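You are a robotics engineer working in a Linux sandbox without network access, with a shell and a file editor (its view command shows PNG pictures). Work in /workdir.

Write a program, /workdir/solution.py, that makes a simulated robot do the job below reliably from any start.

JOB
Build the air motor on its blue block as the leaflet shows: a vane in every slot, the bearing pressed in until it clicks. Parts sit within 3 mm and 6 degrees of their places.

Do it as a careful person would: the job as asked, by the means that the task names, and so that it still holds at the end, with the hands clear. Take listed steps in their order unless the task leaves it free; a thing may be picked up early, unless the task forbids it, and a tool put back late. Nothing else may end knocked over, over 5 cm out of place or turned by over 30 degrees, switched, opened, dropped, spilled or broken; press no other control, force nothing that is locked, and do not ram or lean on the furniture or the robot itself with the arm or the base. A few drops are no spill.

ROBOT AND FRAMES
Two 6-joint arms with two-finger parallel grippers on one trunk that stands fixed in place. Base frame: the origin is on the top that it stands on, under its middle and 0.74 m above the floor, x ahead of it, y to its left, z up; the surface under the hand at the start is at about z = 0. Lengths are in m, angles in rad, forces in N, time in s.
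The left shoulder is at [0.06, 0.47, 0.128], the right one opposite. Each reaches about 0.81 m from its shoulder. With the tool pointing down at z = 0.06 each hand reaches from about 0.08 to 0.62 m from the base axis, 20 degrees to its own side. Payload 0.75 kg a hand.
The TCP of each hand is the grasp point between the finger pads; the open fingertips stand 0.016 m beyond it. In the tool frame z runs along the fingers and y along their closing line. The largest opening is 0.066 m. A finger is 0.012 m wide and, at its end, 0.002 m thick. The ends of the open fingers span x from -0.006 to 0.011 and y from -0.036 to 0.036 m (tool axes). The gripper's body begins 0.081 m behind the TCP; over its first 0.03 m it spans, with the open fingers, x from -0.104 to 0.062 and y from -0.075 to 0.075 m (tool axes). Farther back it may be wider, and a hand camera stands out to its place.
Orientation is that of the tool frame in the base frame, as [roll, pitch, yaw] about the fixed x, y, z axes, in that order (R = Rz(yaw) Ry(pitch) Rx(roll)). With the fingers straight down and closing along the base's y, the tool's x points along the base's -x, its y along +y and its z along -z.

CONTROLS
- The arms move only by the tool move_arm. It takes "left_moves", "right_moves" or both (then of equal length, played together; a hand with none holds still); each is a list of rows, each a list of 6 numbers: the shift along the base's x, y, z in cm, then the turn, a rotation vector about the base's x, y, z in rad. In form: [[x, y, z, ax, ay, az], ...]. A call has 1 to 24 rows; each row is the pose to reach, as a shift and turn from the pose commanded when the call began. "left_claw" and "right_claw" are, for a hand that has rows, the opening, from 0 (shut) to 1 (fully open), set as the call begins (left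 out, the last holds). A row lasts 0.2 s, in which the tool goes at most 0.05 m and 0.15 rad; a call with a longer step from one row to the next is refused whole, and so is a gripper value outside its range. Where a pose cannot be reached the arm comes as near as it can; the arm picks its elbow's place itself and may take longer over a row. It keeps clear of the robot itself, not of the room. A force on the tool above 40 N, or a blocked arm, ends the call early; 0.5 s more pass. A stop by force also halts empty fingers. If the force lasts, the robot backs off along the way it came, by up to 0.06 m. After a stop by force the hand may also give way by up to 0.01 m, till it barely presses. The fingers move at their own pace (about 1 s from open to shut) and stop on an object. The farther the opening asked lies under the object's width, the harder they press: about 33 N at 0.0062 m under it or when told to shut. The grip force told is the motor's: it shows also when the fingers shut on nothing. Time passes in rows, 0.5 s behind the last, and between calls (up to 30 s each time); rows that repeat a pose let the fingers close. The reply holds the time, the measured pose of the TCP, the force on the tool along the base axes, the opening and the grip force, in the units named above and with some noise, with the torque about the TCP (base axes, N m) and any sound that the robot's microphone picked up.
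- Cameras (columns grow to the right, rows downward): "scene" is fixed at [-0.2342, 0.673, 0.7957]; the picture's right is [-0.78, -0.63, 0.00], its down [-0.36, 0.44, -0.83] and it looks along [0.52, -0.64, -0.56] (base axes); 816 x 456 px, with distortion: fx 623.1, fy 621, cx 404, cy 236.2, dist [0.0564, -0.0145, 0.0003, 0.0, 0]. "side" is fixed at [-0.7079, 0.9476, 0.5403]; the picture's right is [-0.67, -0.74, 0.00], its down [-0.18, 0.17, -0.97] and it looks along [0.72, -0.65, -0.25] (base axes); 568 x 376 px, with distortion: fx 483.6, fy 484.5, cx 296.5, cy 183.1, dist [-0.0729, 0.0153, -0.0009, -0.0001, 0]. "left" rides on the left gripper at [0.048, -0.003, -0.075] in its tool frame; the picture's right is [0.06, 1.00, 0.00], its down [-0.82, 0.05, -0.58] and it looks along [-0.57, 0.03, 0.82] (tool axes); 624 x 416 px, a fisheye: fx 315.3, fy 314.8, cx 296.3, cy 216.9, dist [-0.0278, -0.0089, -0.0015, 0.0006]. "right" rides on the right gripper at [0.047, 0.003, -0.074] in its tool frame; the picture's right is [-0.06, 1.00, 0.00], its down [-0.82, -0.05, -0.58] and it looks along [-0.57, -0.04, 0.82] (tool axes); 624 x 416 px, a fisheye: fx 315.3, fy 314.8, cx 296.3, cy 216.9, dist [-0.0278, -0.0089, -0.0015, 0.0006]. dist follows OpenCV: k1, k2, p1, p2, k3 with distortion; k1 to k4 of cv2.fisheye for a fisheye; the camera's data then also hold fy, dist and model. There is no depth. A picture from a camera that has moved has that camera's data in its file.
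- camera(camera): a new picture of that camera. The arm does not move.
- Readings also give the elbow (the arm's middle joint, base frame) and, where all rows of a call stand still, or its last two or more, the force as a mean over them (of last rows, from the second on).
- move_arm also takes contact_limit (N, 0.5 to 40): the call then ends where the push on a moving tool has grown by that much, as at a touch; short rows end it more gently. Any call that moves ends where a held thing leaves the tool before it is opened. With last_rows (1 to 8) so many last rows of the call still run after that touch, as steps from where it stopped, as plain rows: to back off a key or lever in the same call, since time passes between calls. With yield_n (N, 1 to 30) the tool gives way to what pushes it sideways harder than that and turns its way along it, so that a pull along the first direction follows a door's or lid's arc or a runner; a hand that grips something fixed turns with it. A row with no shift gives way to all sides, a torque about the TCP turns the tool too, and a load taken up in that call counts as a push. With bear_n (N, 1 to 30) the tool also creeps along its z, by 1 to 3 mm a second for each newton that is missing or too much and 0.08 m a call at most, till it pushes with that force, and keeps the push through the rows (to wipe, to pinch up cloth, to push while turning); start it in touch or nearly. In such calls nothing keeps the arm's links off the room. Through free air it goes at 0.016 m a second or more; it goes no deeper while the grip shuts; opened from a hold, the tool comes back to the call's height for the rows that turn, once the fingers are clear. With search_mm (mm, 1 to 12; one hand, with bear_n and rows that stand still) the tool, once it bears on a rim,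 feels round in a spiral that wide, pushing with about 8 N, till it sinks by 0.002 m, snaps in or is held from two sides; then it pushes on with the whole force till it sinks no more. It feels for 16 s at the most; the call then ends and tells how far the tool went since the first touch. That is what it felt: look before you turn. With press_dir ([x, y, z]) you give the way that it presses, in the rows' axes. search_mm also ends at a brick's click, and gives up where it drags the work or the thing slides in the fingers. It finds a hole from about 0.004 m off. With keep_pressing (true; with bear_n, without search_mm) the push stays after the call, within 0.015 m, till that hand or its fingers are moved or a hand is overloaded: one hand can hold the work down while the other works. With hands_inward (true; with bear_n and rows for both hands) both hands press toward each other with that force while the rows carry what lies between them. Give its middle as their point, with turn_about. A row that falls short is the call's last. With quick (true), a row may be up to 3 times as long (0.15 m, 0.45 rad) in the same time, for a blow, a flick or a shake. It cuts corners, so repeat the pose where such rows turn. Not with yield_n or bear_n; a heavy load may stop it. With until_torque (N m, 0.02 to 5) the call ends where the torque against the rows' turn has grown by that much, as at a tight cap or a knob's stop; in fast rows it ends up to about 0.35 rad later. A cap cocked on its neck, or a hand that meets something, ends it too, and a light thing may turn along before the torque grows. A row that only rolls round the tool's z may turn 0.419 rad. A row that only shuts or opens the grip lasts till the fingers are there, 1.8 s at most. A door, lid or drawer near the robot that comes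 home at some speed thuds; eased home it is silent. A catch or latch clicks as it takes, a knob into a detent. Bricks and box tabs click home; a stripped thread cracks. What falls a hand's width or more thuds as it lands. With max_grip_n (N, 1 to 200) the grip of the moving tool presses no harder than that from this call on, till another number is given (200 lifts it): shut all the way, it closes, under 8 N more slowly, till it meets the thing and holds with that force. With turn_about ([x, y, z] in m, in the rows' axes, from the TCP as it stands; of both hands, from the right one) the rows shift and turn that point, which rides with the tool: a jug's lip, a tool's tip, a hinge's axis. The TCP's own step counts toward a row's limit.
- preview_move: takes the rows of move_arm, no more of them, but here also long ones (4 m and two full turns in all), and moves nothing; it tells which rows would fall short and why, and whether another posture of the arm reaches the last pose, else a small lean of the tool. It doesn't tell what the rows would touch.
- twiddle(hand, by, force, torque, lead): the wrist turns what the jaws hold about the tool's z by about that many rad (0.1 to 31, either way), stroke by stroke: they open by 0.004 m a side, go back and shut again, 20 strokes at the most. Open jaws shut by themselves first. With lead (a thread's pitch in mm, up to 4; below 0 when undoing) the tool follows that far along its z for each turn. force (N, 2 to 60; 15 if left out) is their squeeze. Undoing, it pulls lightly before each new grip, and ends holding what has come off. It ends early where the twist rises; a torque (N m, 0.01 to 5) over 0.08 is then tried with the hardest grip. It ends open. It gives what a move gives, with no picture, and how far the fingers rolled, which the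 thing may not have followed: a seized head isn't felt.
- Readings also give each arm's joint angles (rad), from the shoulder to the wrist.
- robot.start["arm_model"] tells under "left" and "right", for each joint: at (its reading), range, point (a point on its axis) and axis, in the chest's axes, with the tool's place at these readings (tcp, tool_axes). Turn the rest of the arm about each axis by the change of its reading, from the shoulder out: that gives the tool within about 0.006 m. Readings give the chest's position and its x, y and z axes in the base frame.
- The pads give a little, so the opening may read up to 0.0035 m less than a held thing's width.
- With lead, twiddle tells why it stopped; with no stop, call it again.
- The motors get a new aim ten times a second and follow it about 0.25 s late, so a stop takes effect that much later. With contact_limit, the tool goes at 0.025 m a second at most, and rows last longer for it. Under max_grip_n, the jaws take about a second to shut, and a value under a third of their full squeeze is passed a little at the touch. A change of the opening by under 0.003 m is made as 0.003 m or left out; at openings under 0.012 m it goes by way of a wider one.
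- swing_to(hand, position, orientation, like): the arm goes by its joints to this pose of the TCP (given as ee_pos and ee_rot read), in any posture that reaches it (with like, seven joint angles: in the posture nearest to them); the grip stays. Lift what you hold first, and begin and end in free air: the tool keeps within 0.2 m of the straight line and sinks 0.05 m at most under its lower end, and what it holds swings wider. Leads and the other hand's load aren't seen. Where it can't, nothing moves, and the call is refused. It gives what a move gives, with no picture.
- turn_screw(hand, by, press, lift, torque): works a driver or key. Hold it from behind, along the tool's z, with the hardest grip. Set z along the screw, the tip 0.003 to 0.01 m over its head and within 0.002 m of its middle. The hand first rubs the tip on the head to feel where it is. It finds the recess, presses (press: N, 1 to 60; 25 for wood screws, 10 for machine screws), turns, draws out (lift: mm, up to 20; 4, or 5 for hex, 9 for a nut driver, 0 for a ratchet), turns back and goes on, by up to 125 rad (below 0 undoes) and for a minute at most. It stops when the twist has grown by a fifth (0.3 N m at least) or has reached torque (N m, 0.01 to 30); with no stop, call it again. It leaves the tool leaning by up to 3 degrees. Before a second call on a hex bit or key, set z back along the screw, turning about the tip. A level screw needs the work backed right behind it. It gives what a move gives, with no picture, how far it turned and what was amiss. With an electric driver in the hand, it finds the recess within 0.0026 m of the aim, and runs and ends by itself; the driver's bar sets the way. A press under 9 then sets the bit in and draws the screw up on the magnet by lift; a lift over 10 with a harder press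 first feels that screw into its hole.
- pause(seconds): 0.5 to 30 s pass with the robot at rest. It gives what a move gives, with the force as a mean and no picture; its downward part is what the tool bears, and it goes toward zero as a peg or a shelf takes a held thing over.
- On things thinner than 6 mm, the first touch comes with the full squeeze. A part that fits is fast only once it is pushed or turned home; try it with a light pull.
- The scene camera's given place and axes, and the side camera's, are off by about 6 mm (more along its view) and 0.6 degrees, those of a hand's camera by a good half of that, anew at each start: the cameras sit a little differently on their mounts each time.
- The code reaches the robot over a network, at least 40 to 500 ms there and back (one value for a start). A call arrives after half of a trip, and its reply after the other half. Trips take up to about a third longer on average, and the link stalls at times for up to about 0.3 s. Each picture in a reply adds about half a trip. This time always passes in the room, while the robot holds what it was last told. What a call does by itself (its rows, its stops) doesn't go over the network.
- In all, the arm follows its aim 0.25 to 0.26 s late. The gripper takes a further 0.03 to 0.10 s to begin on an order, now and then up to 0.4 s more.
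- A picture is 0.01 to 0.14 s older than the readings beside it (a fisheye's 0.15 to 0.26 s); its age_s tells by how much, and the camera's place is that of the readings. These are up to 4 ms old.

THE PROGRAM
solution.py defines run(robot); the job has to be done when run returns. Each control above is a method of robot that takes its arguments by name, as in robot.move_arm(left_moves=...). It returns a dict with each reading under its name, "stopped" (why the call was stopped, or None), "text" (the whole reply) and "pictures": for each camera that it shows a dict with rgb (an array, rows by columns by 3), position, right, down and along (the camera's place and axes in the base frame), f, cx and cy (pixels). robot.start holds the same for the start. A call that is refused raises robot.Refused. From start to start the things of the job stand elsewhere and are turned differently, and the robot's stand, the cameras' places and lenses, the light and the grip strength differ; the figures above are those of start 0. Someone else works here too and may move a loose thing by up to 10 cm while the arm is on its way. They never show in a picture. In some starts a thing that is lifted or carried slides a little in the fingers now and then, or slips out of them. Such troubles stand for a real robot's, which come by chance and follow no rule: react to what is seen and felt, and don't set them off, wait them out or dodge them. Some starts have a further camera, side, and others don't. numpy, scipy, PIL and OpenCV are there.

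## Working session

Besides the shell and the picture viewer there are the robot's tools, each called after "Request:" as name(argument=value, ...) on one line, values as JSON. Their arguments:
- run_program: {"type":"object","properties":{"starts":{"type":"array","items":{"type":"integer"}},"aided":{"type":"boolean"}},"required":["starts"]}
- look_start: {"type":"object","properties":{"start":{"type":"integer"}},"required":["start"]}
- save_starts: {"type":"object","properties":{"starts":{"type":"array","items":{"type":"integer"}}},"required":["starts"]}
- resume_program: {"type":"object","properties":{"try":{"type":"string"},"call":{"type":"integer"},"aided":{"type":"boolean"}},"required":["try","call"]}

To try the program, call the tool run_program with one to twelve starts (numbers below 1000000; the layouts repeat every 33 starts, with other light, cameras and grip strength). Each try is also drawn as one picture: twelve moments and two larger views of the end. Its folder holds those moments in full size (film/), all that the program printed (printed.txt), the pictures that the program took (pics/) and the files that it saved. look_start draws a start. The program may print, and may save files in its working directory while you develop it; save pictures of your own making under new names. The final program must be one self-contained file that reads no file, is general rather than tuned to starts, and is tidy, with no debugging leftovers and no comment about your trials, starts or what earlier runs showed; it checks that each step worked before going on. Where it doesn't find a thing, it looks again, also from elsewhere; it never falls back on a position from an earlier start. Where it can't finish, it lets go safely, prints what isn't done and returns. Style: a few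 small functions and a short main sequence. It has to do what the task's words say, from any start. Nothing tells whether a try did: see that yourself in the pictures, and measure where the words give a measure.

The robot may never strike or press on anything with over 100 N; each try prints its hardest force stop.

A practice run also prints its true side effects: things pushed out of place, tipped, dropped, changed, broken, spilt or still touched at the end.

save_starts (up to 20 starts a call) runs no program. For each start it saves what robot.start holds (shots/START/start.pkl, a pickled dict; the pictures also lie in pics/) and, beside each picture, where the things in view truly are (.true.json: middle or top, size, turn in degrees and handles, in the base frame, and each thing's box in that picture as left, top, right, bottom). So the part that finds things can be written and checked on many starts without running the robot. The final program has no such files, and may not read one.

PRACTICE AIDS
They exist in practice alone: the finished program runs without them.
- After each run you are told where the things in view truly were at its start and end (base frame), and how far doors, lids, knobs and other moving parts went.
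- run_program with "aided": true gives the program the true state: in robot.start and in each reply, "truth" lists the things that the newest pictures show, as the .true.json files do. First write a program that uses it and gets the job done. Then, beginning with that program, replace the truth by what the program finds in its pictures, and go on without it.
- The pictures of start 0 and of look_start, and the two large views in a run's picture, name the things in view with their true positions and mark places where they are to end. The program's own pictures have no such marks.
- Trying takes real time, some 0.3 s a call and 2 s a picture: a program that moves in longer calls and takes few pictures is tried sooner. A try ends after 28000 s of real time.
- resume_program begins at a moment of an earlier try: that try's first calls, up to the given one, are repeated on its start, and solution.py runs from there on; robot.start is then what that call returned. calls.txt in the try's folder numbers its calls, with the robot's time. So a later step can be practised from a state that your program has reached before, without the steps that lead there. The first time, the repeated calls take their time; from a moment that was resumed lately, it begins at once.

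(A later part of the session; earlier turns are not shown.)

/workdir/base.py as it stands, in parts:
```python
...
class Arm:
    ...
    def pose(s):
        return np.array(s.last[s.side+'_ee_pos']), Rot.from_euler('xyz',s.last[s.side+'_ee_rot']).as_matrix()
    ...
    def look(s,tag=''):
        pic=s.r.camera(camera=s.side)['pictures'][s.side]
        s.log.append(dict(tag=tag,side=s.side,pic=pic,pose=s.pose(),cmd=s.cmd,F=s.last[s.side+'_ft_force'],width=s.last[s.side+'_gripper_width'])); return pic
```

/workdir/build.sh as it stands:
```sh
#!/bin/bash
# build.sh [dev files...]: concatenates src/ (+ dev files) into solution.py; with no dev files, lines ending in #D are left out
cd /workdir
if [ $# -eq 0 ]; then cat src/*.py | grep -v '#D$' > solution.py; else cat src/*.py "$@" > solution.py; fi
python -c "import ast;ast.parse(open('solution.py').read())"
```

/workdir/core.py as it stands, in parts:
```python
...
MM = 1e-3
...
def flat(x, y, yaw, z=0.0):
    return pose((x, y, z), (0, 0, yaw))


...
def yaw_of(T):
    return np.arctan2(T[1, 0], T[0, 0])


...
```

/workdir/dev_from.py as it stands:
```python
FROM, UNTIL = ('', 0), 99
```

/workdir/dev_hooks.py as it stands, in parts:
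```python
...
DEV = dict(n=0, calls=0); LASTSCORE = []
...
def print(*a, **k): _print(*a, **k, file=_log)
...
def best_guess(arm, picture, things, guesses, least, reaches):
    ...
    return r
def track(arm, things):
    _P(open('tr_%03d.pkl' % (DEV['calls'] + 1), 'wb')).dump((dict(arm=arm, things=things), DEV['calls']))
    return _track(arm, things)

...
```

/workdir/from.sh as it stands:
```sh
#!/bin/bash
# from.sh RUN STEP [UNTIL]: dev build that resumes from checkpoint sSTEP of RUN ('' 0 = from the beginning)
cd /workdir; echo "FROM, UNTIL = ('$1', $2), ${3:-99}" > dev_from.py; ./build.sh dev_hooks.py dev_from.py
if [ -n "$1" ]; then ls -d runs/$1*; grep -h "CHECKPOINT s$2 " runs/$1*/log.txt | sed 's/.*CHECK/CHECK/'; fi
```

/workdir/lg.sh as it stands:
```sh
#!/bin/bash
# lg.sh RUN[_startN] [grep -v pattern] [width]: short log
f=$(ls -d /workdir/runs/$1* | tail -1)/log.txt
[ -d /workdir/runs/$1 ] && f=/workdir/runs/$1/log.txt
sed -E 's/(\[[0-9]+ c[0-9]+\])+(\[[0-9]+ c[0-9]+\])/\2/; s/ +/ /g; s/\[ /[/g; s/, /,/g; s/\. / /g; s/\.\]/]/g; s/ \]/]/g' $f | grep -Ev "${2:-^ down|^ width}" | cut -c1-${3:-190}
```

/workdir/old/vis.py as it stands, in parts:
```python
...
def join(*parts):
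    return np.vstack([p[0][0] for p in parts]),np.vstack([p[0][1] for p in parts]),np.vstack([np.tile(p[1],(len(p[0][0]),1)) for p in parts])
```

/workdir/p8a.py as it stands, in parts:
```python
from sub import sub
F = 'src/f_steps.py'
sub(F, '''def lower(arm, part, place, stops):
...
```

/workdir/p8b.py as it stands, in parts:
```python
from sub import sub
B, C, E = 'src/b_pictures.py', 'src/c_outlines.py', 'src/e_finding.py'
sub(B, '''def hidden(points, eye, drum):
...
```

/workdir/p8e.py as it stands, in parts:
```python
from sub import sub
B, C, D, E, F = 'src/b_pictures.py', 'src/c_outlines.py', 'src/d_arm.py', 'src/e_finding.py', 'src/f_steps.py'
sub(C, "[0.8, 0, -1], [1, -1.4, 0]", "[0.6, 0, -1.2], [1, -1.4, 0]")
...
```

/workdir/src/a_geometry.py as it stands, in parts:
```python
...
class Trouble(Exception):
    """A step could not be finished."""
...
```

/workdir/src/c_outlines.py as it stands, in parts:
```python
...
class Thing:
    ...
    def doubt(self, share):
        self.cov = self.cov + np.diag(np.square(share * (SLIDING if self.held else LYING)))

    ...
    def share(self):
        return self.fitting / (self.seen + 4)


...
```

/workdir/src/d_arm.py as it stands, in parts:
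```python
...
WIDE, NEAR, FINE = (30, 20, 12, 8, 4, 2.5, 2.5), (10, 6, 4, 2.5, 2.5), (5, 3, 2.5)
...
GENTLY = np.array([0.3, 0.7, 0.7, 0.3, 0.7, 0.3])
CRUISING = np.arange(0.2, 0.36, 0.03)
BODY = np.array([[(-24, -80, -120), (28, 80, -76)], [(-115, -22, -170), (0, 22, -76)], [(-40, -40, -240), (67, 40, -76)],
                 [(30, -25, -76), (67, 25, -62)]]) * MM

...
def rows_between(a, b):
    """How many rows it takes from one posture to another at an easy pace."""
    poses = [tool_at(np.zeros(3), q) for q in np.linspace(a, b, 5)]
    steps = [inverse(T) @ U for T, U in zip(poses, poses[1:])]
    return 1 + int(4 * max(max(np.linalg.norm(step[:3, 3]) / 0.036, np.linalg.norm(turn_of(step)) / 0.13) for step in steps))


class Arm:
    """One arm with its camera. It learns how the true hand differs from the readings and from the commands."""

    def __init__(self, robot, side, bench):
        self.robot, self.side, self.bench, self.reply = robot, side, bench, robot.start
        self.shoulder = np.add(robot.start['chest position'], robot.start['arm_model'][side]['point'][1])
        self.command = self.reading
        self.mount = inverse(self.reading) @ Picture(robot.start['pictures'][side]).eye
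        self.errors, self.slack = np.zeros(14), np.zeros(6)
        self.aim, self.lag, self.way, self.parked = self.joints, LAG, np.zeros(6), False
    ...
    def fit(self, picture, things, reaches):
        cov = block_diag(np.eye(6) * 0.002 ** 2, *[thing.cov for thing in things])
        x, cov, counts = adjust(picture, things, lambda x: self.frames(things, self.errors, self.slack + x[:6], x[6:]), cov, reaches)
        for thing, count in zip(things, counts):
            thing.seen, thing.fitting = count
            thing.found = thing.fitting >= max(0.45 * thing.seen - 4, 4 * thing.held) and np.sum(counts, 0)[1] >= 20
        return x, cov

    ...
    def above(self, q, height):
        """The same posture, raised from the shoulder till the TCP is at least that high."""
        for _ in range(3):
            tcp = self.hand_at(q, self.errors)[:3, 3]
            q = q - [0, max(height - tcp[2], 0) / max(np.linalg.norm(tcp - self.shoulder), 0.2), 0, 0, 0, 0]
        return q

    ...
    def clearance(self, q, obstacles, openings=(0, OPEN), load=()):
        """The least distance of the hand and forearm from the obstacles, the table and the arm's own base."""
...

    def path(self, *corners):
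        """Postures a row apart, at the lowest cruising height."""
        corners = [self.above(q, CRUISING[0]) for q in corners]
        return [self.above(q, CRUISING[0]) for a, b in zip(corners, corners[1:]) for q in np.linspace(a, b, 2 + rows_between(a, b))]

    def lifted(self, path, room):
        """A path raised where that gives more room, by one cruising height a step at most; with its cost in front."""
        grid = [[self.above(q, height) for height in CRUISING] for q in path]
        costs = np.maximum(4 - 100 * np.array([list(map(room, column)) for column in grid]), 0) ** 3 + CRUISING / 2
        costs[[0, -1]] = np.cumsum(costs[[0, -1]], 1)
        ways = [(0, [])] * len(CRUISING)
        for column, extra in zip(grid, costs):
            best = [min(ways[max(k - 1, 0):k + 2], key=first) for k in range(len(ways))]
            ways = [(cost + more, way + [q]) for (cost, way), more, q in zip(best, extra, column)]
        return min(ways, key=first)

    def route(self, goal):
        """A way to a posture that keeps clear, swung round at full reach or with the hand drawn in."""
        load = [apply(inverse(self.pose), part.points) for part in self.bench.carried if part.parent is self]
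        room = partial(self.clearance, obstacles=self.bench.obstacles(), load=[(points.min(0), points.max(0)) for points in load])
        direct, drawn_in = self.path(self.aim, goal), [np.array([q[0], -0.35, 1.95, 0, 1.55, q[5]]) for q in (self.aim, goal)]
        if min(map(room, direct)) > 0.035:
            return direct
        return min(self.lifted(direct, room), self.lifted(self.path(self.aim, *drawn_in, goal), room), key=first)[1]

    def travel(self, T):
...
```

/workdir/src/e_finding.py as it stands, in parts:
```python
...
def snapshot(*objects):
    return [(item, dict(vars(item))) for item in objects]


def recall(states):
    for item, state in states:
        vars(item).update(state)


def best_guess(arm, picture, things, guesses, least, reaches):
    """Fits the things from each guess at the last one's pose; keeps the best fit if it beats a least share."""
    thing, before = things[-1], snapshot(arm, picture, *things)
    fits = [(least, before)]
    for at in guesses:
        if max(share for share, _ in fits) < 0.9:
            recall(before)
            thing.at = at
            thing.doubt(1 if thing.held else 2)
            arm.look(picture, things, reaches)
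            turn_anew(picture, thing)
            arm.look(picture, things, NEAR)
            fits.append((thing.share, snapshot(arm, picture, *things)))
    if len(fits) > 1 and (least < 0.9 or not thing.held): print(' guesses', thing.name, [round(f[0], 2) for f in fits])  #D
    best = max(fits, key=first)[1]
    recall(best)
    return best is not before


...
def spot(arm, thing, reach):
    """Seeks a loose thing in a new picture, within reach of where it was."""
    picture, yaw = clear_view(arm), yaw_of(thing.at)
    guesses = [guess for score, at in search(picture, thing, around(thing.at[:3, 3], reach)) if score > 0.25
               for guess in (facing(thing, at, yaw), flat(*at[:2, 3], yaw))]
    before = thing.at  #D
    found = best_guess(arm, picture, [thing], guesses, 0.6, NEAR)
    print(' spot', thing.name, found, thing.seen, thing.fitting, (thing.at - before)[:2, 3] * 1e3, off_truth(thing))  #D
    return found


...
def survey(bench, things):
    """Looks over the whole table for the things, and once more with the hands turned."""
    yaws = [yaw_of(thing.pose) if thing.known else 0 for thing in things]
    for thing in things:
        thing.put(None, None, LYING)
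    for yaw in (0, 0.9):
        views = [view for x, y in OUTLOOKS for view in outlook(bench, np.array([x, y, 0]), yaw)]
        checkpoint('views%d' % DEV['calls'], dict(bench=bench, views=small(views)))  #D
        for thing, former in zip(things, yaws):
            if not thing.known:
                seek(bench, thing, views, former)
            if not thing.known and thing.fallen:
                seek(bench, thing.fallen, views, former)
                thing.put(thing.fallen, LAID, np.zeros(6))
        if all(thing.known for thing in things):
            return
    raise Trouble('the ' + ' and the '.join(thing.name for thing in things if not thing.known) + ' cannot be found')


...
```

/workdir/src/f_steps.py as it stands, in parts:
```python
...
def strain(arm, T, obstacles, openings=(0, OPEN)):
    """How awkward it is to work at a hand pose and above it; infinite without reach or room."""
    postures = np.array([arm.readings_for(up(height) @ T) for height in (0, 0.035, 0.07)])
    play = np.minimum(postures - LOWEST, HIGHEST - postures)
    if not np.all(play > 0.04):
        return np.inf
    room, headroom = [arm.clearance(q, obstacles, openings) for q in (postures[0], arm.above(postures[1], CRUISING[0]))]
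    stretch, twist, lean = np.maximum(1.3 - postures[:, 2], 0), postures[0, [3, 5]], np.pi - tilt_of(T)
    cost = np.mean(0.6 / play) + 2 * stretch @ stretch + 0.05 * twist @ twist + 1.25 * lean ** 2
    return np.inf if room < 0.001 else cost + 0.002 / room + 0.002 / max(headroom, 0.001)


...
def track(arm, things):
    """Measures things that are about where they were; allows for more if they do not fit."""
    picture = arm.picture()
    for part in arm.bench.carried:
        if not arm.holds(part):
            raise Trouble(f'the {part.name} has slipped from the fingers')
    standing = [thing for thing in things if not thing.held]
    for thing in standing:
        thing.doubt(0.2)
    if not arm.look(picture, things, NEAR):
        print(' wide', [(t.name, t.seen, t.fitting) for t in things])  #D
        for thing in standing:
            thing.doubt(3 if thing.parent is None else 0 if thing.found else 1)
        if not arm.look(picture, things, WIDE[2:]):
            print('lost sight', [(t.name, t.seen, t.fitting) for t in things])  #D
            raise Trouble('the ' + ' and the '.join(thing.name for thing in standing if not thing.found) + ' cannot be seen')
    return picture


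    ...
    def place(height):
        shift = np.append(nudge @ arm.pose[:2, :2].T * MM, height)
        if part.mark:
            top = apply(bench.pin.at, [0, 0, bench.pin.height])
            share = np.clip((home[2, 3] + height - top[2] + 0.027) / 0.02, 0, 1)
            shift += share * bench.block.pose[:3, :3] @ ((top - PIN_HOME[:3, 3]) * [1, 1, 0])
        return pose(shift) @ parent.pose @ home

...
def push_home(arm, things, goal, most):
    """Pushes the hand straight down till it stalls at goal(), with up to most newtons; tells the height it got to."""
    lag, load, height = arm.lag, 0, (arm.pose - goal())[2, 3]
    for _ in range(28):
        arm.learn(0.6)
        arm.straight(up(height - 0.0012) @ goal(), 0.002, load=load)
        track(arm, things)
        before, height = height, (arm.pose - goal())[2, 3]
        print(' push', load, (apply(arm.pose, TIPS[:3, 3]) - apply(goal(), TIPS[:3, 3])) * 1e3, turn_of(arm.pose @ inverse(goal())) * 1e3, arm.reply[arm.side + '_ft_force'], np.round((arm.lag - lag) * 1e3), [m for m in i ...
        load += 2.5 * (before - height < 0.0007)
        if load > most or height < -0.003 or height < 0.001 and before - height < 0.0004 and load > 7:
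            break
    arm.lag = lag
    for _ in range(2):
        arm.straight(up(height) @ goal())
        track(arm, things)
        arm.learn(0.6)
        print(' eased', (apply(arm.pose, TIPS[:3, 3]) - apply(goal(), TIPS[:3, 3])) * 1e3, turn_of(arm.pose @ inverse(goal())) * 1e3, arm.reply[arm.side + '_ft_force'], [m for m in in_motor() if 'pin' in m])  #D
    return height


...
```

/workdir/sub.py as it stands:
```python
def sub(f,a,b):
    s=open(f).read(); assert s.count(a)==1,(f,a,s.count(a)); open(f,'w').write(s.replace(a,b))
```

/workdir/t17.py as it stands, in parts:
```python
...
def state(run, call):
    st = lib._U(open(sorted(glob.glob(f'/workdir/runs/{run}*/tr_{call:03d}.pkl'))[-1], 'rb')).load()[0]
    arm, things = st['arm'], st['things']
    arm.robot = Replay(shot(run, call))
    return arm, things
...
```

```bash
cd /workdir && ./lg.sh 050_start4 '^CHECK|calibrate| width| guesses| round| seek|^seek|spot' 170 | sed -n '/STEP set_pin/,/STOPPED/p'
```

```text
STEP set_pin
plan pin left 2.88 lean 0.6 [-1.11 0 2.38 -0.68 1.03 2.28] [-1.52 0.68 1.2 0.25 0.65 -0.59]
[21 c87] settle pin [-1.3 2.3 9.7 16.9 8] [(75,71),(45,43)]
[22 c89] settle pin [1.4 -0.9 1 2.3 -1.6] [(78,76),(45,43)]
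[23 c91] settle pin [0.4 0.4 0.1 3.8 0.9] [(79,76),(45,43)]
[25 c97] held 48 48 [-0.26 -0.42 0.02 10.51 0.98] true [11 -3 0] tilt 0
[26 c100] peek pin 48 46 [-0.03 -0.06 -0.15 1.06 -0.65] true [10 -4 -1] tilt 1 
[27 c102] settle pin [0.3 0.9 10.5 4.1 0.5] [(127,99),(48,43)]
[28 c104] settle pin [-1.2 1 -1.2 5.4 1.5] [(118,89),(48,42)]
[29 c106] settle pin [-0.3 -1.3 0.2 0.5 1.1] [(121,98),(48,43)]
[30 c108] settle pin [0.7 1.3 -1.7 6.7 1.9] [(119,94),(48,41)]
[31 c110] settle pin [0.7 -0.7 1 7.8 -0.4] [(122,100),(48,42)]
[32 c112] lower pin 12.4 [0.2 -1 1.9 2.7 -1.1] -3.0 [(115,90),(39,36)] true [9 -3 -1] tilt 1
[33 c114] push 0 [0.98 -0.36 14.25] [-2.7 2.58 -1.6] [0.1,10.5,2.5] [1 -1 -3 -2 2 2] ['pin [0 25 62] -58/1']
[34 c116] push 2.5 [0.96 -0.17 12.77] [-1.82 3.21 3.92] [-0.3,0.9,8.5] [3 -1 -4 -6 2 6] ['pin [1 26 61] -58/1']
[35 c118] push 2.5 [0.89 -0.13 12.74] [-2.24 2.73 4.82] [-0.2,0.6,8.4] [4 -1 -4 -8 -0 7] ['pin [1 26 61] -58/1']
[36 c120] push 5.0 [0.73 -0.15 12.67] [-1.22 -3.01 1.08] [0.0,-6.4,10.8] [5 -1 -5 -9 1 4] ['pin [1 26 61] -58/1']
[37 c122] push 7.5 [0.53 0.22 11.72] [0.88 1.81 4] [0.7,-7.5,12.2] [5 -2 -6 -6 2 3] ['pin [2 25 60] -58/2']
[38 c124] push 7.5 [0.32 0.77 10.79] [1.36 3.98 4.42] [1.3,-10.9,13.5] [6 -2 -7 -6 4 1] ['pin [2 25 59] -58/3']
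[39 c126] push 7.5 [0.04 1.17 9.84] [3.18 1.42 4.23] [0.3,-11.6,15.0] [7 -3 -7 -9 6 1] ['pin [3 26 58] -58/4']
[40 c128] push 7.5 [0.11 1 8.06] [3.06 -2.51 1] [0.3,-6.5,14.4] [6 -4 -6 -8 9 -3] ['pin [3 26 56] -58/5']
[41 c130] push 7.5 [0.02 0.9 7.69] [2.93 -2.37 -1.8] [-0.1,-10.6,17.3] [6 -5 -4 -5 10 -5] ['pin [3 26 56] -58/5']
[42 c132] push 10.0 [0.03 0.91 7.13] [-0.55 -0.01 0.46] [1.4,-13.6,20.7] [5 -6 -3 -4 12 -4] ['pin [3 26 55] -58/5']
[43 c134] eased [0.11 1 7.04] [0.33 4.6 1.54] [-1.4,19.1,2.2] ['pin [3 25 55] -58/4']
[44 c136] eased [0.73 -0.57 7.03] [0.18 6.42 1.25] [-2.4,26.1,-0.1] ['pin [1 26 55] -57/1']
[46 c142] placed pin [0.08 -0.29 0.37 3.88 0.08] [(65,63),(36,35)] ['pin [0 26 55] -57/1',[]]
STEP set_cylinder
plan cylinder right 1.71 lean 0.45 [1.45 0.79 1.04 -0.13 0.86 0.1] [1.57 0.01 2.18 -0.62 0.95 1.69]
[48 c149] wide [('cylinder',135,30)]
[49 c149] settle cylinder [-5.1 2.6 2.2 9.5 12.1] [(136,88)]
[50 c151] settle cylinder [0.3 1.8 -2.5 5.4 2.5] [(133,89)]
[51 c153] settle cylinder [0.2 -2.3 2.9 4.9 -1.2] [(137,99)]
[52 c155] settle cylinder [0.5 -2.4 0.6 3.7 -1.8] [(136,93)]
[53 c157] settle cylinder [-1.3 1.7 -2 2.1 -0.8] [(134,87)]
 held 110 71 [0.13 -0.2 0.28 5.92 -1.85] true [16 -5 0] tilt 2
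 peek cylinder 109 73 [0.09 0.19 0.09 15.66 0.64] true [9 -3 -1] tilt 1 (47,47,array([-0.09,25.45,90.39]))
 peek cylinder 109 79 [-0.03 -0.01 0.02 1.68 -2.1] true [8 -4 -2] tilt 1 (47,47,array([-0.1 ,25.2 ,90.47]))
[61 c169] settle cylinder [-0.8 0.9 7.8 5.1 -1.4] [(73,70),(109,81)]
[62 c171] settle cylinder [-0.1 -0 -1.3 4 -1] [(76,68),(109,80)]
[63 c173] lower cylinder 59.4 [0 0.1 0.4 4.5 -2.2] 1.4 [(80,71),(109,85)] true [9 -5 -0] tilt 1
[64 c175] lower cylinder 54.9 [1.2 0.3 1 5.7 5.3] 1.0 [(85,73),(109,83)] true [9 -4 -0] tilt 1
[65 c177] lower cylinder 49.4 [-0.7 -0.3 -0.3 3.1 -1.4] 1.3 [(84,77),(109,84)] true [9 -5 -1] tilt 1
[66 c179] lower cylinder 34.0 [0 -0.3 -0.5 6.1 1.8] 0.2 [(81,72),(109,82)] true [9 -5 -1] tilt 1
[67 c181] lower cylinder 26.0 [0.3 -0.4 0.5 4.9 5.2] 0.1 [(81,70),(109,80)] true [9 -5 -1] tilt 1
[68 c183] lower cylinder 18.0 [0.1 -0.2 1.2 3.6 0.6] 1.2 [(81,65),(109,82)] true [9 -5 -1] tilt 1
[69 c185] lower cylinder 9.0 [-0 -0.3 0.1 4 2.7] 0.5 [(74,56),(109,72)] true [9 -5 -1] tilt 1
[70 c187] lower cylinder 2.0 [-0 -0.3 1 1.8 3.2] 1.2 [(63,48),(109,62)] true [8 -5 -1] tilt 0
[71 c189] lower cylinder -3.0 [-0.2 -0.7 2.4 3.5 4.3] 9.7 [(64,47),(93,40)] true [8 -5 0] tilt 0
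[73 c195] placed cylinder [-0.09 0.37 -0.45 0.24 5.49] [(48,44),(17,15),(107,67)] ['cyl [0 1 53] 0/0','pin [1 26 55] -57/1',[]]
STEP press_pin
plan pin right 0.07 lean 0.0 [1.36 -0.03 2.03 -0.07 1.13 0.65] [1.36 -0.03 2.03 -0.07 1.13 0.65]
[75 c200] settle cylinder [0.1 -0.5 11.6 10.8 -6.3] [(63,62),(17,15),(69,46)]
[76 c202] settle cylinder [-0.2 -0.2 -0.2 3.5 0.5] [(59,59),(7,4),(61,46)]
[78 c207] push 0 [-0.4 0.71 7.27] [6.04 0.41 6.38] [-3.8,-6.2,9.8] [1 1 -1 2 -1 -3] ['pin [0 25 55] -57/1']
[79 c209] push 2.5 [-0.16 0.97 7.31] [6.58 2.61 -2.84] [-2.0,-5.4,11.0] [0 -2 -1 3 -3 -9] ['pin [0 25 55] -58/1']
[80 c211] push 5.0 [-0.01 0.6 7.22] [5.7 2.55 -8.71] [-2.1,-2.8,15.3] [-0 -3 -2 6 -3 -6] ['pin [0 25 55] -58/1']
[81 c213] push 7.5 [-0.02 0.58 7.17] [5.11 1.43 3.38] [-2.4,1.4,19.0] [-2 -5 -2 8 -4 -6] ['pin [0 25 55] -57/1']
[82 c215] push 10.0 [0.02 0.28 6.84] [2.99 3.05 1.78] [-0.8,3.8,20.9] [-2 -7 -3 10 -5 -9] ['pin [-1 25 55] -58/1']
[83 c217] push 12.5 [-0.03 0.22 6.52] [-0 0.48 -7.01] [-1.8,0.3,22.8] [-4 -8 -3 12 -5 -13] ['pin [-1 25 54] -58/1']
[84 c219] push 15.0 [-0.35 -1.64 2.87] [-8.37 0.37 8.41] [-0.9,5.0,23.4] [-4 -8 -4 13 -3 -9] ['pin [-2 25 51] -57/3']
[85 c221] push 15.0 [-0.29 -0.33 1.69] [-4.17 -0.24 1.61] [-1.6,2.4,24.0] [-3 -6 -1 12 -3 -13] ['pin [-1 25 50] -58/1']
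[86 c223] push 15.0 [-0.39 -0.14 0.37] [-5.01 1.2 -2.15] [-2.9,3.7,26.1] [-2 -6 -2 11 -1 -12] ['pin [-1 25 48] -58/1']
[87 c225] push 15.0 [-0.23 0.36 -0.05] [-0.84 0.42 -1.02] [0.0,11.1,32.8] [-2 -4 -4 11 2 -11] ['pin [-1 25 48] -58/1']
STOPPED stopped in row 1 (right hand): the force on the tool passed its limit at 40 N (the readings are from after the stop); the commanded pose is now the measured one
```

```bash
cd /workdir && cat > p1.py <<'EOF'
from sub import sub
sub('src/e_finding.py', '''    """Fits the things from each guess at the last one's pose; keeps the best fit if it beats a least share."""
    thing, before = things[-1], snapshot(arm, picture, *things)''', '''    """Fits the things from each guess at the held or else the lowest one's pose; keeps the best fit if it beats a least share."""
    thing, before = things[-1 if things[-1].held else 0], snapshot(arm, picture, *things)''')
sub('src/e_finding.py', '''    found = best_guess(arm, picture, [thing], guesses, 0.6, NEAR)
''', '''    found = best_guess(arm, picture, arm.bench.stack if thing is arm.bench.block else [thing], guesses, 0.6, NEAR)
''')
sub('src/e_finding.py', '''    yaws = [yaw_of(thing.pose) if thing.known else 0 for thing in things]
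''', '''    before, yaws = snapshot(*things), [yaw_of(thing.pose) if thing.known else 0 for thing in things]
''')
sub('src/e_finding.py', '''    raise Trouble('the ' + ' and the '.join(thing.name for thing in things if not thing.known) + ' cannot be found')
''', '''    lost = [(thing, state) for thing, state in before if not thing.known]
    recall(lost)
    raise Trouble('the ' + ' and the '.join(thing.name for thing, _ in lost) + ' cannot be found')
''')
sub('src/f_steps.py', '''def track(arm, things):
''', '''def look_around(arm, picture, things):
    """Measures things that may stand a little off their place."""
    base, fits = things[0], []
    for thing in things:
        thing.doubt(3 if thing is base else 0 if thing.found or thing.held else 1)
    for base.at in [pose((x, y, 0)) @ base.at for x, y in product(np.arange(-3, 4) * 0.005, repeat=2)]:
        arm.fit(picture, things, WIDE[2:])
        fits.append((sum(thing.fitting for thing in things), base.at))
    base.at = max(fits, key=first)[1]
    return arm.look(picture, things, WIDE[2:])


def track(arm, things):
''')
sub('src/f_steps.py', '''    if not arm.look(picture, things, NEAR):
        print(' wide', [(t.name, t.seen, t.fitting) for t in things])  #D
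        for thing in standing:
            thing.doubt(3 if thing.parent is None else 0 if thing.found else 1)
        if not arm.look(picture, things, WIDE[2:]):
            print('lost sight', [(t.name, t.seen, t.fitting) for t in things])  #D
            raise Trouble('the ' + ' and the '.join(thing.name for thing in standing if not thing.found) + ' cannot be seen')
''', '''    if not (arm.look(picture, things, NEAR) or look_around(arm, picture, things)):
        print('lost sight', [(t.name, t.seen, t.fitting) for t in things])  #D
        raise Trouble('the ' + ' and the '.join(thing.name for thing in standing if not thing.found) + ' cannot be seen')
''')
sub('src/f_steps.py', '''before - height < 0.0004 and load > 7''', '''before - height < 0.0006 and load > 7''')
sub('dev_hooks.py', '''def track(arm, things):''', '''_look_around = look_around
def look_around(arm, picture, things):
    print(' wide', [(t.name, t.seen, t.fitting) for t in things], end=''); at = things[0].at
    DEV['quiet'] = True
    try: r = _look_around(arm, picture, things)
    finally: DEV['quiet'] = False
    keep = snapshot(*things)
    arm.fit(picture, things, (2.5,)); recall(keep)
    print(' ->', (things[0].at - at)[:3, 3] * 1e3, [(t.seen, t.fitting) for t in things])
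    return r
def track(arm, things):''')
EOF
PYTHONPATH=. python p1.py; cat t17.py; cat > t26.py <<'EOF'
from t17 import *
import time
for c in (242, 258, 149):
    arm, things = state('050_start4', c)[:2]
    at = things[0].at; t0 = time.time()
    track(arm, things); print((things[0].at - at)[:3, 3] * 1e3, [(t.seen, t.fitting) for t in things], time.time() - t0)
EOF
python t26.py
```

```text
from lib import *
import lib
def state(run, call):
    st = lib._U(open(sorted(glob.glob(f'/workdir/runs/{run}*/tr_{call:03d}.pkl'))[-1], 'rb')).load()[0]
    arm, things = st['arm'], st['things']
    arm.robot = Replay(shot(run, call))
    return arm, things
def top_view(picture, thing, z, half=32, res=0.1):
    xs = np.arange(-half, half, res) * MM
    P = np.stack(np.meshgrid(xs, -xs, z * MM), -1)[:, :, 0]
    return picture.sample(picture.rgb, picture.pixels(apply(inverse(picture.eye) @ thing.pose, P)))
if __name__ == '__main__':
    ims = []
    for run, call in (('046', 171), ('046', 166), ('045', 174), ('045', 180), ('045', 260), ('046', 308)):
        arm, things = state(run, call)
        picture = track(arm, things)
        cyl = arm.bench.cylinder
        im = np.clip(top_view(picture, cyl, 45) * 2, 0, 255)[..., ::-1].astype(np.uint8).copy()
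        for (x, y), r in (((0, 0), 29), ((0, -2.95), 23.5), ((0, 24.7), 2.22)):
            for a in np.arange(0, TURN, 0.5 if r < 5 else 0.1):
                im[int(round((32 - y - r * np.sin(a)) * 10)), int(round((32 + x + r * np.cos(a)) * 10))] = (0, 255, 0)
        ims.append(cv2.resize(im[10:210, 160:480], None, fx=2, fy=2, interpolation=cv2.INTER_NEAREST))
    mont(ims, 'v/a.png', 2, 1)
[-6.9  -1.8   0.13] [(125, 102)] 2.241849422454834
[-6.6  -1.39  0.21] [(125, 101)] 2.583890914916992
[-4.58  0.22 -0.13] [(136, 95)] 2.3053359985351562
```

```bash
cd /workdir && cat > p1.py <<'EOF'
from sub import sub
sub('src/f_steps.py', '''    base, fits = things[0], []
''', '''    base, former, fits = things[0], things[0].at, []
''')
sub('src/f_steps.py', '''    for base.at in [pose((x, y, 0)) @ base.at for x, y in product(np.arange(-3, 4) * 0.005, repeat=2)]:
        arm.fit(picture, things, WIDE[2:])
        fits.append((sum(thing.fitting for thing in things), base.at))
''', '''    for x, y in product(range(-15, 16, 5), repeat=2):
        base.at = flat(x * MM, y * MM, 0) @ former
        arm.fit(picture, things, WIDE[2:])
        fits.append((sum(thing.fitting for thing in things) - np.hypot(x, y), base.at))
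''')
EOF
PYTHONPATH=. python p1.py; python t26.py; ./from.sh 050_start4 6
```

```text
[-6.19 -1.48  0.14] [(125, 102)] 1.681065559387207
[-5.89 -1.07  0.21] [(125, 101)] 1.4615120887756348
[-4.58  0.22 -0.13] [(136, 95)] 1.3630802631378174
runs/050_start4
CHECKPOINT s6 call 233
```

Request:
resume_program(try="050_start4", call=233, aided=true)

```text
start 4: the program ran to its end; ended at 938 s after 370 calls; force stops 1, the hardest at 40 N; side effects: none; picture: runs/051_start4/film.png
truly, at the start (base frame, m): motor bench block middle [0.16, -0.153, 0.017], turned 112.0 degrees; motor cylinder middle [0.16, 0.152, 0.023], turned 179.0 degrees; dowel pin middle [0.07, 0.217, 0.039], turned -57.0 degrees; motor rotor middle [0.085, 0.098, 0.042], turned -174.0 degrees; rotor vane middle [0.044, -0.094, 0.028], turned -1.0 degrees; rotor vane middle [0.043, -0.13, 0.028], turned -1.0 degrees; rotor vane middle [0.043, -0.166, 0.028], turned -1.0 degrees; rotor vane middle [0.042, -0.202, 0.028], turned -1.0 degrees; rotor vane middle [0.041, -0.238, 0.028], turned -1.0 degrees; rotor vane middle [0.041, -0.274, 0.028], turned -1.0 degrees; front end plate middle [-0.115, -0.004, 0.006], turned -42.0 degrees; ball bearing middle [0.21, 0.01, 0.004], turned -135.0 degrees; rod handle leaflet middle [0.706, 0.32, 0.113], turned 90.0 degrees
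truly, at the end (base frame, m): motor bench block middle [0.16, -0.153, 0.017], turned 112.0 degrees; motor cylinder middle [0.16, -0.153, 0.053], turned 112.0 degrees; motor rotor middle [0.16, -0.153, 0.061], turned 171.0 degrees; rotor vane middle [0.168, -0.143, 0.052], turned -129.0 degrees; rotor vane middle [0.154, -0.14, 0.052], turned 111.0 degrees; rotor vane middle [0.145, -0.151, 0.052], turned 170.0 degrees; rotor vane middle [0.174, -0.155, 0.052], turned -10.0 degrees; rotor vane middle [0.151, -0.164, 0.052], turned -128.0 degrees; rotor vane middle [0.165, -0.167, 0.052], turned 111.0 degrees; front end plate middle [-0.115, -0.004, 0.006], turned -42.0 degrees; ball bearing middle [0.21, 0.01, 0.004], turned -135.0 degrees; vane holder middle [0.042, -0.189, 0.009], turned -91.0 degrees; rotor holder middle [0.049, 0.251, 0.01], turned -56.0 degrees
```

```bash
cd /workdir && ./lg.sh 051_start4 '^CHECK|calibrate| width| guesses| round| settle| peek| held|lower|slot costs' 190 | tail -70
```

```text
STEP set_rotor
[1 c237] spot rotor True 125 115 [1.72 1.82] true-off [-9 5] -178
plan rotor right 1.83 lean 0.3 [1.56 0.61 1.19 -0.1 1.03 0.07] [1.32 -0.16 2.22 -0.12 0.78 0.12]
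[2 c242] wide [('rotor',124,29)][3 c242] -> [-5.82 -1.56 0.13] [(125,104)]
[18 c276] placed rotor [0.21 -0.65 0.51 0.24 -6.75] [(61,56),(13,8),(104,79),(93,79)] ['cyl [0 0 53] 0/0','pin [0 25 48] -57/0','rot [0 1 61] 59/0',[]]
STEP square_rotor
STEP set_vane
[19 c278] spot vane holder True 99 96 [-0.23 0.02] true-off [-9 3] -180
plan vane right 2.29 lean 0.3 [1.98 -0.25 2.5 -0.37 1.04 2.11] [1.14 -0.16 2.19 0.21 0.92 -1.03]
[31 c309] ends [-5.5 -5.5 -5.5 -5.5 -5.5 14.9] [(52,14.9,0)]
STEP set_vane
[32 c311] spot vane holder True 100 97 [-0.08 -0.07] true-off [-9 3] -180
plan vane right 1.99 lean 0.3 [1.44 -0.19 2.44 0.3 0.96 -1.98] [1.4 -0.2 2.23 -0.24 0.85 0.53]
[45 c344] ends [-5.5 -5.5 -5.5 -5.5 14.1 14.5] [(52,14.2,0),(52,14.9,0)]
STEP set_vane
[46 c346] spot vane holder True 99 93 [-0.66 -0.71] true-off [-9 4] -179
plan vane right 2.27 lean 0.3 [1.45 -0.08 2.32 0.3 0.96 -1.96] [1.52 0 2 -0.38 1.18 1.73]
[57 c374] ends [15.3 -5.5 -5.5 -5.5 13.3 14.9] [(52,14.1,0),(52,14.2,0),(52,14.9,0)]
STEP set_vane
[58 c376] spot vane holder True 99 92 [-0.48 0.87] true-off [-9 4] -179
plan vane right 2.32 lean 0.3 [1.47 0.03 2.19 0.3 0.98 -1.94] [1.52 0 2 -0.38 1.17 1.71]
 AGAIN
[75 c418] ends [-5.5 -5.5 -5.5 14.1 14.1 13.7] [(52,14.1,0),(52,14.2,0),(52,14.9,0),(52,15.1,0)]
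STEP set_vane
[76 c421] spot vane holder True 100 89 [-0.46 1.04] true-off [-10 4] -179
plan vane right 2.54 lean 0.3 [1.48 0.13 2.06 0.29 1.01 -1.91] [1.41 0.19 1.75 -0.21 1.45 2.58]
[87 c450] ends [14.5 -5.5 15.3 13.7 14.1 -5.5] [(52,14.1,0),(52,14.2,0),(52,14.3,0),(52,14.9,0),(52,15.1,0)]
STEP set_vane
[88 c453] spot vane holder True 101 94 [0.13 -0.43] true-off [-9 4] -179
plan vane right 3.77 lean 0.15 [1.57 0.21 1.91 0.12 1.02 -1.72] [1.26 0.12 1.83 -0.01 1.33 -2.88]
 AGAIN
[103 c491] ends [14.5 -5.5 14.9 14.5 13.7 14.1] [(52,12.8,0),(52,14.1,0),(52,14.2,0),(52,14.3,0),(52,14.9,0),(52,15.1,0)]
[104 c493] ends [15.3 13.7 13.7 14.1 14.1 15.3] [(52,12.8,0),(52,14.1,0),(52,14.2,0),(52,14.3,0),(52,14.9,0),(52,15.1,0)]
STEP check_vanes
[105 c495] spot block True 95 94 [-0.27 0.26] true-off [-10 5] 1
[106 c496] ends [14.9 13.3 14.9 14.5 14.1 14.5] [(52,12.8,0),(52,14.1,0),(52,14.2,0),(52,14.3,0),(52,14.9,0),(52,15.1,0)]
[107 c498] ends [14.9 13.7 14.5 14.1 13.7 15.3] [(52,12.8,0),(52,14.1,0),(52,14.2,0),(52,14.3,0),(52,14.9,0),(52,15.1,0)]
[108 c500] ends [14.5 13.7 14.9 14.5 14.1 14.5] [(52,12.8,0),(52,14.1,0),(52,14.2,0),(52,14.3,0),(52,14.9,0),(52,15.1,0)]
STEP set_plate
[109 c502] spot front plate True 112 106 [-8.52 -3.15] true-off [-13 -0] -0
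plan front plate right 3.18 lean 0.15 [2.02 0.62 1.37 -0.22 1.12 -1.68] [1.21 0.07 1.96 0.08 1.18 0.96]
 truth [('block',[160,-153,17],0),('cylinder',[160,-153,53],0),('rotor',[160,-153,61],0),('vane',[168,-143,52],0),('vane',[154,-140,52],0),('vane',[145,-151,52],0),('vane',[174,-155,52],0),(
[118 c531] spot front plate True 112 111 [-1.24 0.18] true-off [-15 0] 1
plan front plate right 3.18 lean 0.15 [2.03 0.62 1.37 -0.22 1.13 -1.69] [1.21 0.07 1.96 0.08 1.18 0.96]
 truth [('block',[160,-153,17],0),('cylinder',[160,-153,53],0),('rotor',[160,-153,61],0),('vane',[168,-143,52],0),('vane',[154,-140,52],0),('vane',[145,-151,52],0),('vane',[174,-155,52],0),(
[127 c558] spot front plate True 112 112 [-0.72 0.11] true-off [-15 0] 1
plan front plate right 3.18 lean 0.15 [2.03 0.62 1.37 -0.22 1.13 -1.7] [1.21 0.07 1.96 0.08 1.18 0.96]
 truth [('block',[160,-153,17],0),('cylinder',[160,-153,53],0),('rotor',[160,-153,61],0),('vane',[168,-143,52],0),('vane',[154,-140,52],0),('vane',[145,-151,52],0),('vane',[174,-155,52],0),(
[136 c585] spot front plate True 112 110 [0.33 -0.36] true-off [-15 -1] 1
plan front plate right 3.17 lean 0.15 [2.03 0.62 1.37 -0.22 1.13 -1.69] [1.21 0.07 1.96 0.08 1.18 0.96]
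ENOUGH
END 604 534 cam 114 move 376 cpu 46 ['cyl [0 0 53] 0/0','rot [0 0 61] 58/0',[(52,12.8,0),(52,14.1,0),(52,14.2,0),(52,14.3,0),(52,14.9,0),(52,15.1,0)]]
```

```bash
cd /workdir && ./lg.sh 051_start4 '^CHECK|calibrate| width| guesses| round|slot costs|truth \[' 150 | sed -n '/STEP set_plate/,$p' | head -14; ./lg.sh 051_start4 '^CHECK|calibrate| width| guesses| round|slot costs|truth \[' 150 | grep -B6 -A8 AGAIN;  grep -n MOVED runs/051_start4/log.txt; ls runs/051_start4 | grep -v -E '^(ov|tr_)'; grep -E '^\((50[5-9]|51[0-5]),' runs/051_start4/moves.txt
```

```text
STEP set_plate
[109 c502] spot front plate True 112 106 [-8.52 -3.15] true-off [-13 -0] -0
plan front plate right 3.18 lean 0.15 [2.02 0.62 1.37 -0.22 1.12 -1.68] [1.21 0.07 1.96 0.08 1.18 0.96]
[110 c507] settle front plate [23.9 -13.4 194.4 267.7 4.8] [(112,110)]
[111 c509] settle front plate [23.7 -13.3 194.5 269.5 1] [(112,110)]
[112 c511] settle front plate [23.7 -13.3 194.6 269.7 -1.7] [(112,110)]
[113 c513] settle front plate [23.7 -13.4 194.7 269.8 -3.7] [(112,110)]
[114 c515] settle front plate [23.7 -13.4 194.7 269.8 -5.1] [(112,110)]
[115 c517] settle front plate [23.7 -13.4 194.7 269.9 -6.3] [(112,110)]
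[116 c519] settle front plate [23.6 -13.5 194.7 269.7 -7.3] [(112,111)]
[117 c521] settle front plate [23.6 -13.5 194.7 269.8 -8.2] [(112,111)]
TROUBLE set_plate the hand does not settle
[118 c531] spot front plate True 112 111 [-1.24 0.18] true-off [-15 0] 1
plan front plate right 3.18 lean 0.15 [2.03 0.62 1.37 -0.22 1.13 -1.69] [1.21 0.07 1.96 0.08 1.18 0.96]
[60 c382] settle vane [0.4 0.5 -1.3 2.8 -4] [(130,125),(40,40)]
[62 c388] held 41 41 [0.78 0.11 -0.06 16.59 4.07] true [10 -4 -0] tilt 1
[63 c391] peek vane 40 40 [0.04 -0.01 -0.04 0.77 2.76] true [8 -5 -2] tilt 2 
[64 c393] settle vane [1.1 -2.8 9 1.9 1.7] [(79,65),(13,11),(99,70),(85,61),(40,37)]
[65 c395] settle vane [-0.8 0.1 -1.1 1.5 4.7] [(81,67),(13,11),(89,62),(71,49),(40,29)]
[66 c397] lower vane 41.0 [0.2 1.4 2.5 11.5 8.3] 10.7 [(79,64),(13,11),(88,61),(67,45),(31,14)] true [10 -5 -1] tilt 1
 AGAIN
[67 c400] peek vane 40 40 [-0.05 -0.01 -0 1.69 0.73] true [9 -5 -1] tilt 1 
[68 c402] settle vane [0.6 -0.8 9.3 4.4 2.8] [(79,65),(13,11),(99,66),(85,60),(40,36)]
[69 c404] settle vane [1.8 1.1 -0.8 4.7 3.4] [(79,66),(13,11),(93,66),(75,48),(40,36)]
[70 c406] settle vane [-1 -0.9 -0.4 5.2 -5.5] [(77,64),(13,11),(89,58),(72,50),(40,28)]
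[71 c408] settle vane [-0.7 0.9 0.4 1.6 1.5] [(80,66),(13,11),(90,64),(71,48),(40,32)]
[72 c410] settle vane [-0.6 -0.9 -1 3 0.9] [(81,66),(13,11),(89,58),(70,49),(40,32)]
[73 c412] lower vane 41.0 [-0.2 0.2 0.3 2 0.9] 1.0 [(77,64),(13,11),(85,53),(63,44),(26,26)] true [9 -5 -1] tilt 1
[74 c414] lower vane 32.0 [0.2 -0.5 -0.4 6.3 3.7] -1.1 [(79,63),(13,10),(80,54),(46,32),(17,10)] true [9 -4 -1] tilt 1
--
[90 c459] settle vane [1.1 -0.2 -0.2 2.9 1.6] [(111,108),(40,40)]
[92 c465] held 36 36 [0.64 -0.24 0.14 7.67 8.32] true [10 -3 0] tilt 4
[93 c468] peek vane 36 36 [0.14 -0.06 -0.12 3.73 3.04] true [10 -6 -1] tilt 2 
[94 c470] settle vane [-1.4 0.7 10.1 1.8 2.3] [(76,76),(13,13),(110,82),(96,85),(24,22)]
[95 c472] settle vane [-0.4 0.1 -0.8 2.4 -3.5] [(73,73),(13,13),(108,83),(96,79),(17,15)]
[96 c474] lower vane 41.0 [1.2 1 2.3 1.8 -0.8] 11.3 [(71,71),(13,9),(106,81),(96,78),(15,12)] true [10 -5 -1] tilt 1
 AGAIN
[97 c477] peek vane 36 36 [-0.03 -0.01 0.04 1.39 0.87] true [10 -5 -1] tilt 1 
[98 c479] settle vane [-1.3 -0.4 9 2.8 5.3] [(75,75),(13,13),(110,84),(96,84),(23,19)]
[99 c481] settle vane [0.3 -0.6 0.3 2.9 -3.9] [(73,73),(13,7),(110,87),(96,82),(19,15)]
[100 c483] settle vane [-0.9 -0.4 -0.7 3.4 2.5] [(73,72),(13,11),(107,85),(96,81),(16,13)]
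[101 c485] lower vane 41.0 [0.2 0.5 1.8 5.6 0.5] -0.6 [(65,65),(13,13),(105,78),(95,77),(12,11)] true [10 -5 -2] tilt 1
[102 c487] lower vane 32.0 [0.7 -0.3 -1.4 6.9 6.1] 0.9 [(67,66),(13,12),(96,77),(89,66),(6,6)] true [9 -5 -1] tilt 1
[103 c491] ends [14.5 -5.5 14.9 14.5 13.7 14.1] [(52,12.8,0),(52,14.1,0),(52,14.2,0),(52,14.3,0),(52,14.9,0),(52,15.1,0)]
[104 c493] ends [15.3 13.7 13.7 14.1 14.1 15.3] [(52,12.8,0),(52,14.1,0),(52,14.2,0),(52,14.3,0),(52,14.9,0),(52,15.1,0)]
calls.txt
film
film.png
log.txt
moves.txt
pics
printed.txt
solution.py
state_s10.pkl
state_s11.pkl
state_s12.pkl
state_s13.pkl
state_s14.pkl
state_s15.pkl
state_s6.pkl
state_s7.pkl
state_s8.pkl
state_s9.pkl
trouble522.jpg
trouble549.jpg
trouble576.jpg
(505, 'right', 24, 862.1, [2.019, 0.188, 0.0, 1.368, -0.18, 1.292, -1.73], [5.7, -12.3, -6.3], [0.06, 0.12, 0.04], False)
(506, 'right', 2, 862.9, [2.019, 0.19, 0.0, 1.368, -0.182, 1.29, -1.73], [4.5, -8.7, -1.8], [-0.29, -0.06, -0.01], False)
(508, 'right', 11, 864.1, [2.019, 0.19, 0.0, 1.368, -0.182, 1.288, -1.73], [2.8, -3.7, -0.2], [-0.31, -0.02, -0.05], False)
(510, 'right', 7, 865.2, [2.019, 0.19, 0.0, 1.368, -0.182, 1.288, -1.73], [2.7, -4.1, -0.3], [-0.28, -0.06, -0.02], False)
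(512, 'right', 8, 866.4, [2.019, 0.19, 0.0, 1.368, -0.182, 1.288, -1.73], [2.8, -4.1, -0.2], [-0.27, -0.05, -0.04], False)
(514, 'right', 8, 867.5, [2.019, 0.19, 0.0, 1.368, -0.182, 1.288, -1.73], [3.2, -5.1, 1.1], [-0.26, -0.01, 0.0], False)
```

```bash
cd /workdir && cat > p1.py <<'EOF'
from sub import sub
sub('src/d_arm.py', '''CRUISING = np.arange(0.2, 0.36, 0.03)
''', '''CRUISING, LEVELS = 0.2, np.arange(0.05, 0.36, 0.03)
''')
sub('src/d_arm.py', '''[(-40, -40, -240), (67, 40, -76)],
                 [(30, -25, -76), (67, 25, -62)]]) * MM''', '''[(-40, -40, -240), (40, 40, -76)],
                 [(30, -30, -150), (67, 30, -62)]]) * MM''')
sub('src/d_arm.py', '''    def path(self, *corners):
        """Postures a row apart, at the lowest cruising height."""
        corners = [self.above(q, CRUISING[0]) for q in corners]
        return [self.above(q, CRUISING[0]) for a, b in zip(corners, corners[1:]) for q in np.linspace(a, b, 2 + rows_between(a, b))]

    def lifted(self, path, room):
        """A path raised where that gives more room, by one cruising height a step at most; with its cost in front."""
        grid = [[self.above(q, height) for height in CRUISING] for q in path]
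        costs = np.maximum(4 - 100 * np.array([list(map(room, column)) for column in grid]), 0) ** 3 + CRUISING / 2
        costs[[0, -1]] = np.cumsum(costs[[0, -1]], 1)
        ways = [(0, [])] * len(CRUISING)
        for column, extra in zip(grid, costs):
''', '''    def lifted(self, path, room):
        """A path at cruising height, but higher or lower where that gives more room; with its cost in front."""
        grid = [[self.above(q, height) for height in LEVELS] for q in path]
        costs = np.maximum(4 - 100 * np.array([list(map(room, column)) for column in grid]), 0) ** 3
        costs[[0, -1]] = np.cumsum(costs[[0, -1]], 1)
        ways = [(0, [])] * len(LEVELS)
        for column, extra in zip(grid, costs + np.maximum(LEVELS - CRUISING, 60 * (CRUISING - LEVELS))):
''')
sub('src/d_arm.py', '''        direct, drawn_in = self.path(self.aim, goal), [np.array([q[0], -0.35, 1.95, 0, 1.55, q[5]]) for q in (self.aim, goal)]
        if min(map(room, direct)) > 0.035:
            return direct
        return min(self.lifted(direct, room), self.lifted(self.path(self.aim, *drawn_in, goal), room), key=first)[1]
''', '''        direct = [self.above(q, CRUISING) for q in path_through(self.above(self.aim, CRUISING), self.above(goal, CRUISING))]
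        if min(map(room, direct)) > 0.035:
            return direct
        drawn_in = [np.array([q[0], -0.35, 1.95, 0, 1.55, q[5]]) for q in (self.aim, goal)]
        return min([self.lifted(path_through(self.aim, *corners, goal), room) for corners in ([], drawn_in)], key=first)[1]
''')
sub('src/d_arm.py', '''class Arm:
''', '''def path_through(*corners):
    """Postures a row apart."""
    return [q for a, b in zip(corners, corners[1:]) for q in np.linspace(a, b, 2 + rows_between(a, b))]


class Arm:
''')
sub('src/f_steps.py', '''    room, headroom = [arm.clearance(q, obstacles, openings) for q in (postures[0], arm.above(postures[1], CRUISING[0]))]
''', '''    room = min(arm.clearance(q, obstacles, openings) for q in postures[::2])
    headroom = arm.clearance(arm.above(postures[1], CRUISING), obstacles)
''')
EOF
PYTHONPATH=. python p1.py && OMP_NUM_THREADS=1 python dry.py 4 9 17 2 2>&1 | cut -c1-260
```

```text
4 rows 2678 cpu 34 pole 12 set_plate/r/z6 part 9 set_vane/r/z16 | p:l6 c:r5 p:r0 r:r3 v:r3 v:r3 v:r3 v:r3 v:r3 v:r5 f:r3 b:r0 r:r0
9 rows 2467 cpu 24 pole 14 set_plate/r/z1 part 9 set_vane/r/z16 | p:l6 c:r3 p:r0 r:l8 v:r3 v:r3 v:r3 v:r3 v:r2 v:r2 f:r0 b:r0 r:r0
17 rows 3097 cpu 35 pole 12 set_plate/l/z2 part 9 set_vane/r/z16 | p:l2 c:r3 p:r3 r:l2 v:r3 v:r3 v:r5 r:l2 v:r3 r:l2 v:r3 r:l2 v:r3 f:l1 b:r3 r:l0
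2 rows 2576 cpu 24 part 8 set_vane/r/z16 | p:r8 c:r3 p:r1 r:r2 v:r3 v:r3 v:r3 v:r3 v:r3 v:r2 f:r1 b:r5 r:r0
```

```bash
cd /workdir && ./from.sh 051_start4 15
```

```text
runs/051_start4
CHECKPOINT s15 call 500
```

Request:
resume_program(try="051_start4", call=500, aided=true)

```text
start 4: the program ran to its end; ended at 1042 s after 99 calls; force stops 0; side effects: none; picture: runs/052_start4/film.png
truly, at the start (base frame, m): motor bench block middle [0.16, -0.153, 0.017], turned 112.0 degrees; motor cylinder middle [0.16, 0.152, 0.023], turned 179.0 degrees; dowel pin middle [0.07, 0.217, 0.039], turned -57.0 degrees; motor rotor middle [0.085, 0.098, 0.042], turned -174.0 degrees; rotor vane middle [0.044, -0.094, 0.028], turned -1.0 degrees; rotor vane middle [0.043, -0.13, 0.028], turned -1.0 degrees; rotor vane middle [0.043, -0.166, 0.028], turned -1.0 degrees; rotor vane middle [0.042, -0.202, 0.028], turned -1.0 degrees; rotor vane middle [0.041, -0.238, 0.028], turned -1.0 degrees; rotor vane middle [0.041, -0.274, 0.028], turned -1.0 degrees; front end plate middle [-0.115, -0.004, 0.006], turned -42.0 degrees; ball bearing middle [0.21, 0.01, 0.004], turned -135.0 degrees; rod handle leaflet middle [0.706, 0.32, 0.113], turned 90.0 degrees
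truly, at the end (base frame, m): motor bench block middle [0.16, -0.153, 0.017], turned 112.0 degrees; motor cylinder middle [0.16, -0.153, 0.053], turned 112.0 degrees; motor rotor middle [0.159, -0.153, 0.061], turned 171.0 degrees; rotor vane middle [0.168, -0.142, 0.052], turned -129.0 degrees; rotor vane middle [0.154, -0.14, 0.052], turned 111.0 degrees; rotor vane middle [0.145, -0.151, 0.052], turned 171.0 degrees; rotor vane middle [0.174, -0.155, 0.052], turned -10.0 degrees; rotor vane middle [0.151, -0.164, 0.052], turned -128.0 degrees; rotor vane middle [0.165, -0.167, 0.052], turned 111.0 degrees; front end plate middle [0.159, -0.153, 0.081], turned 112.0 degrees; ball bearing middle [0.159, -0.153, 0.085], turned -143.0 degrees
```

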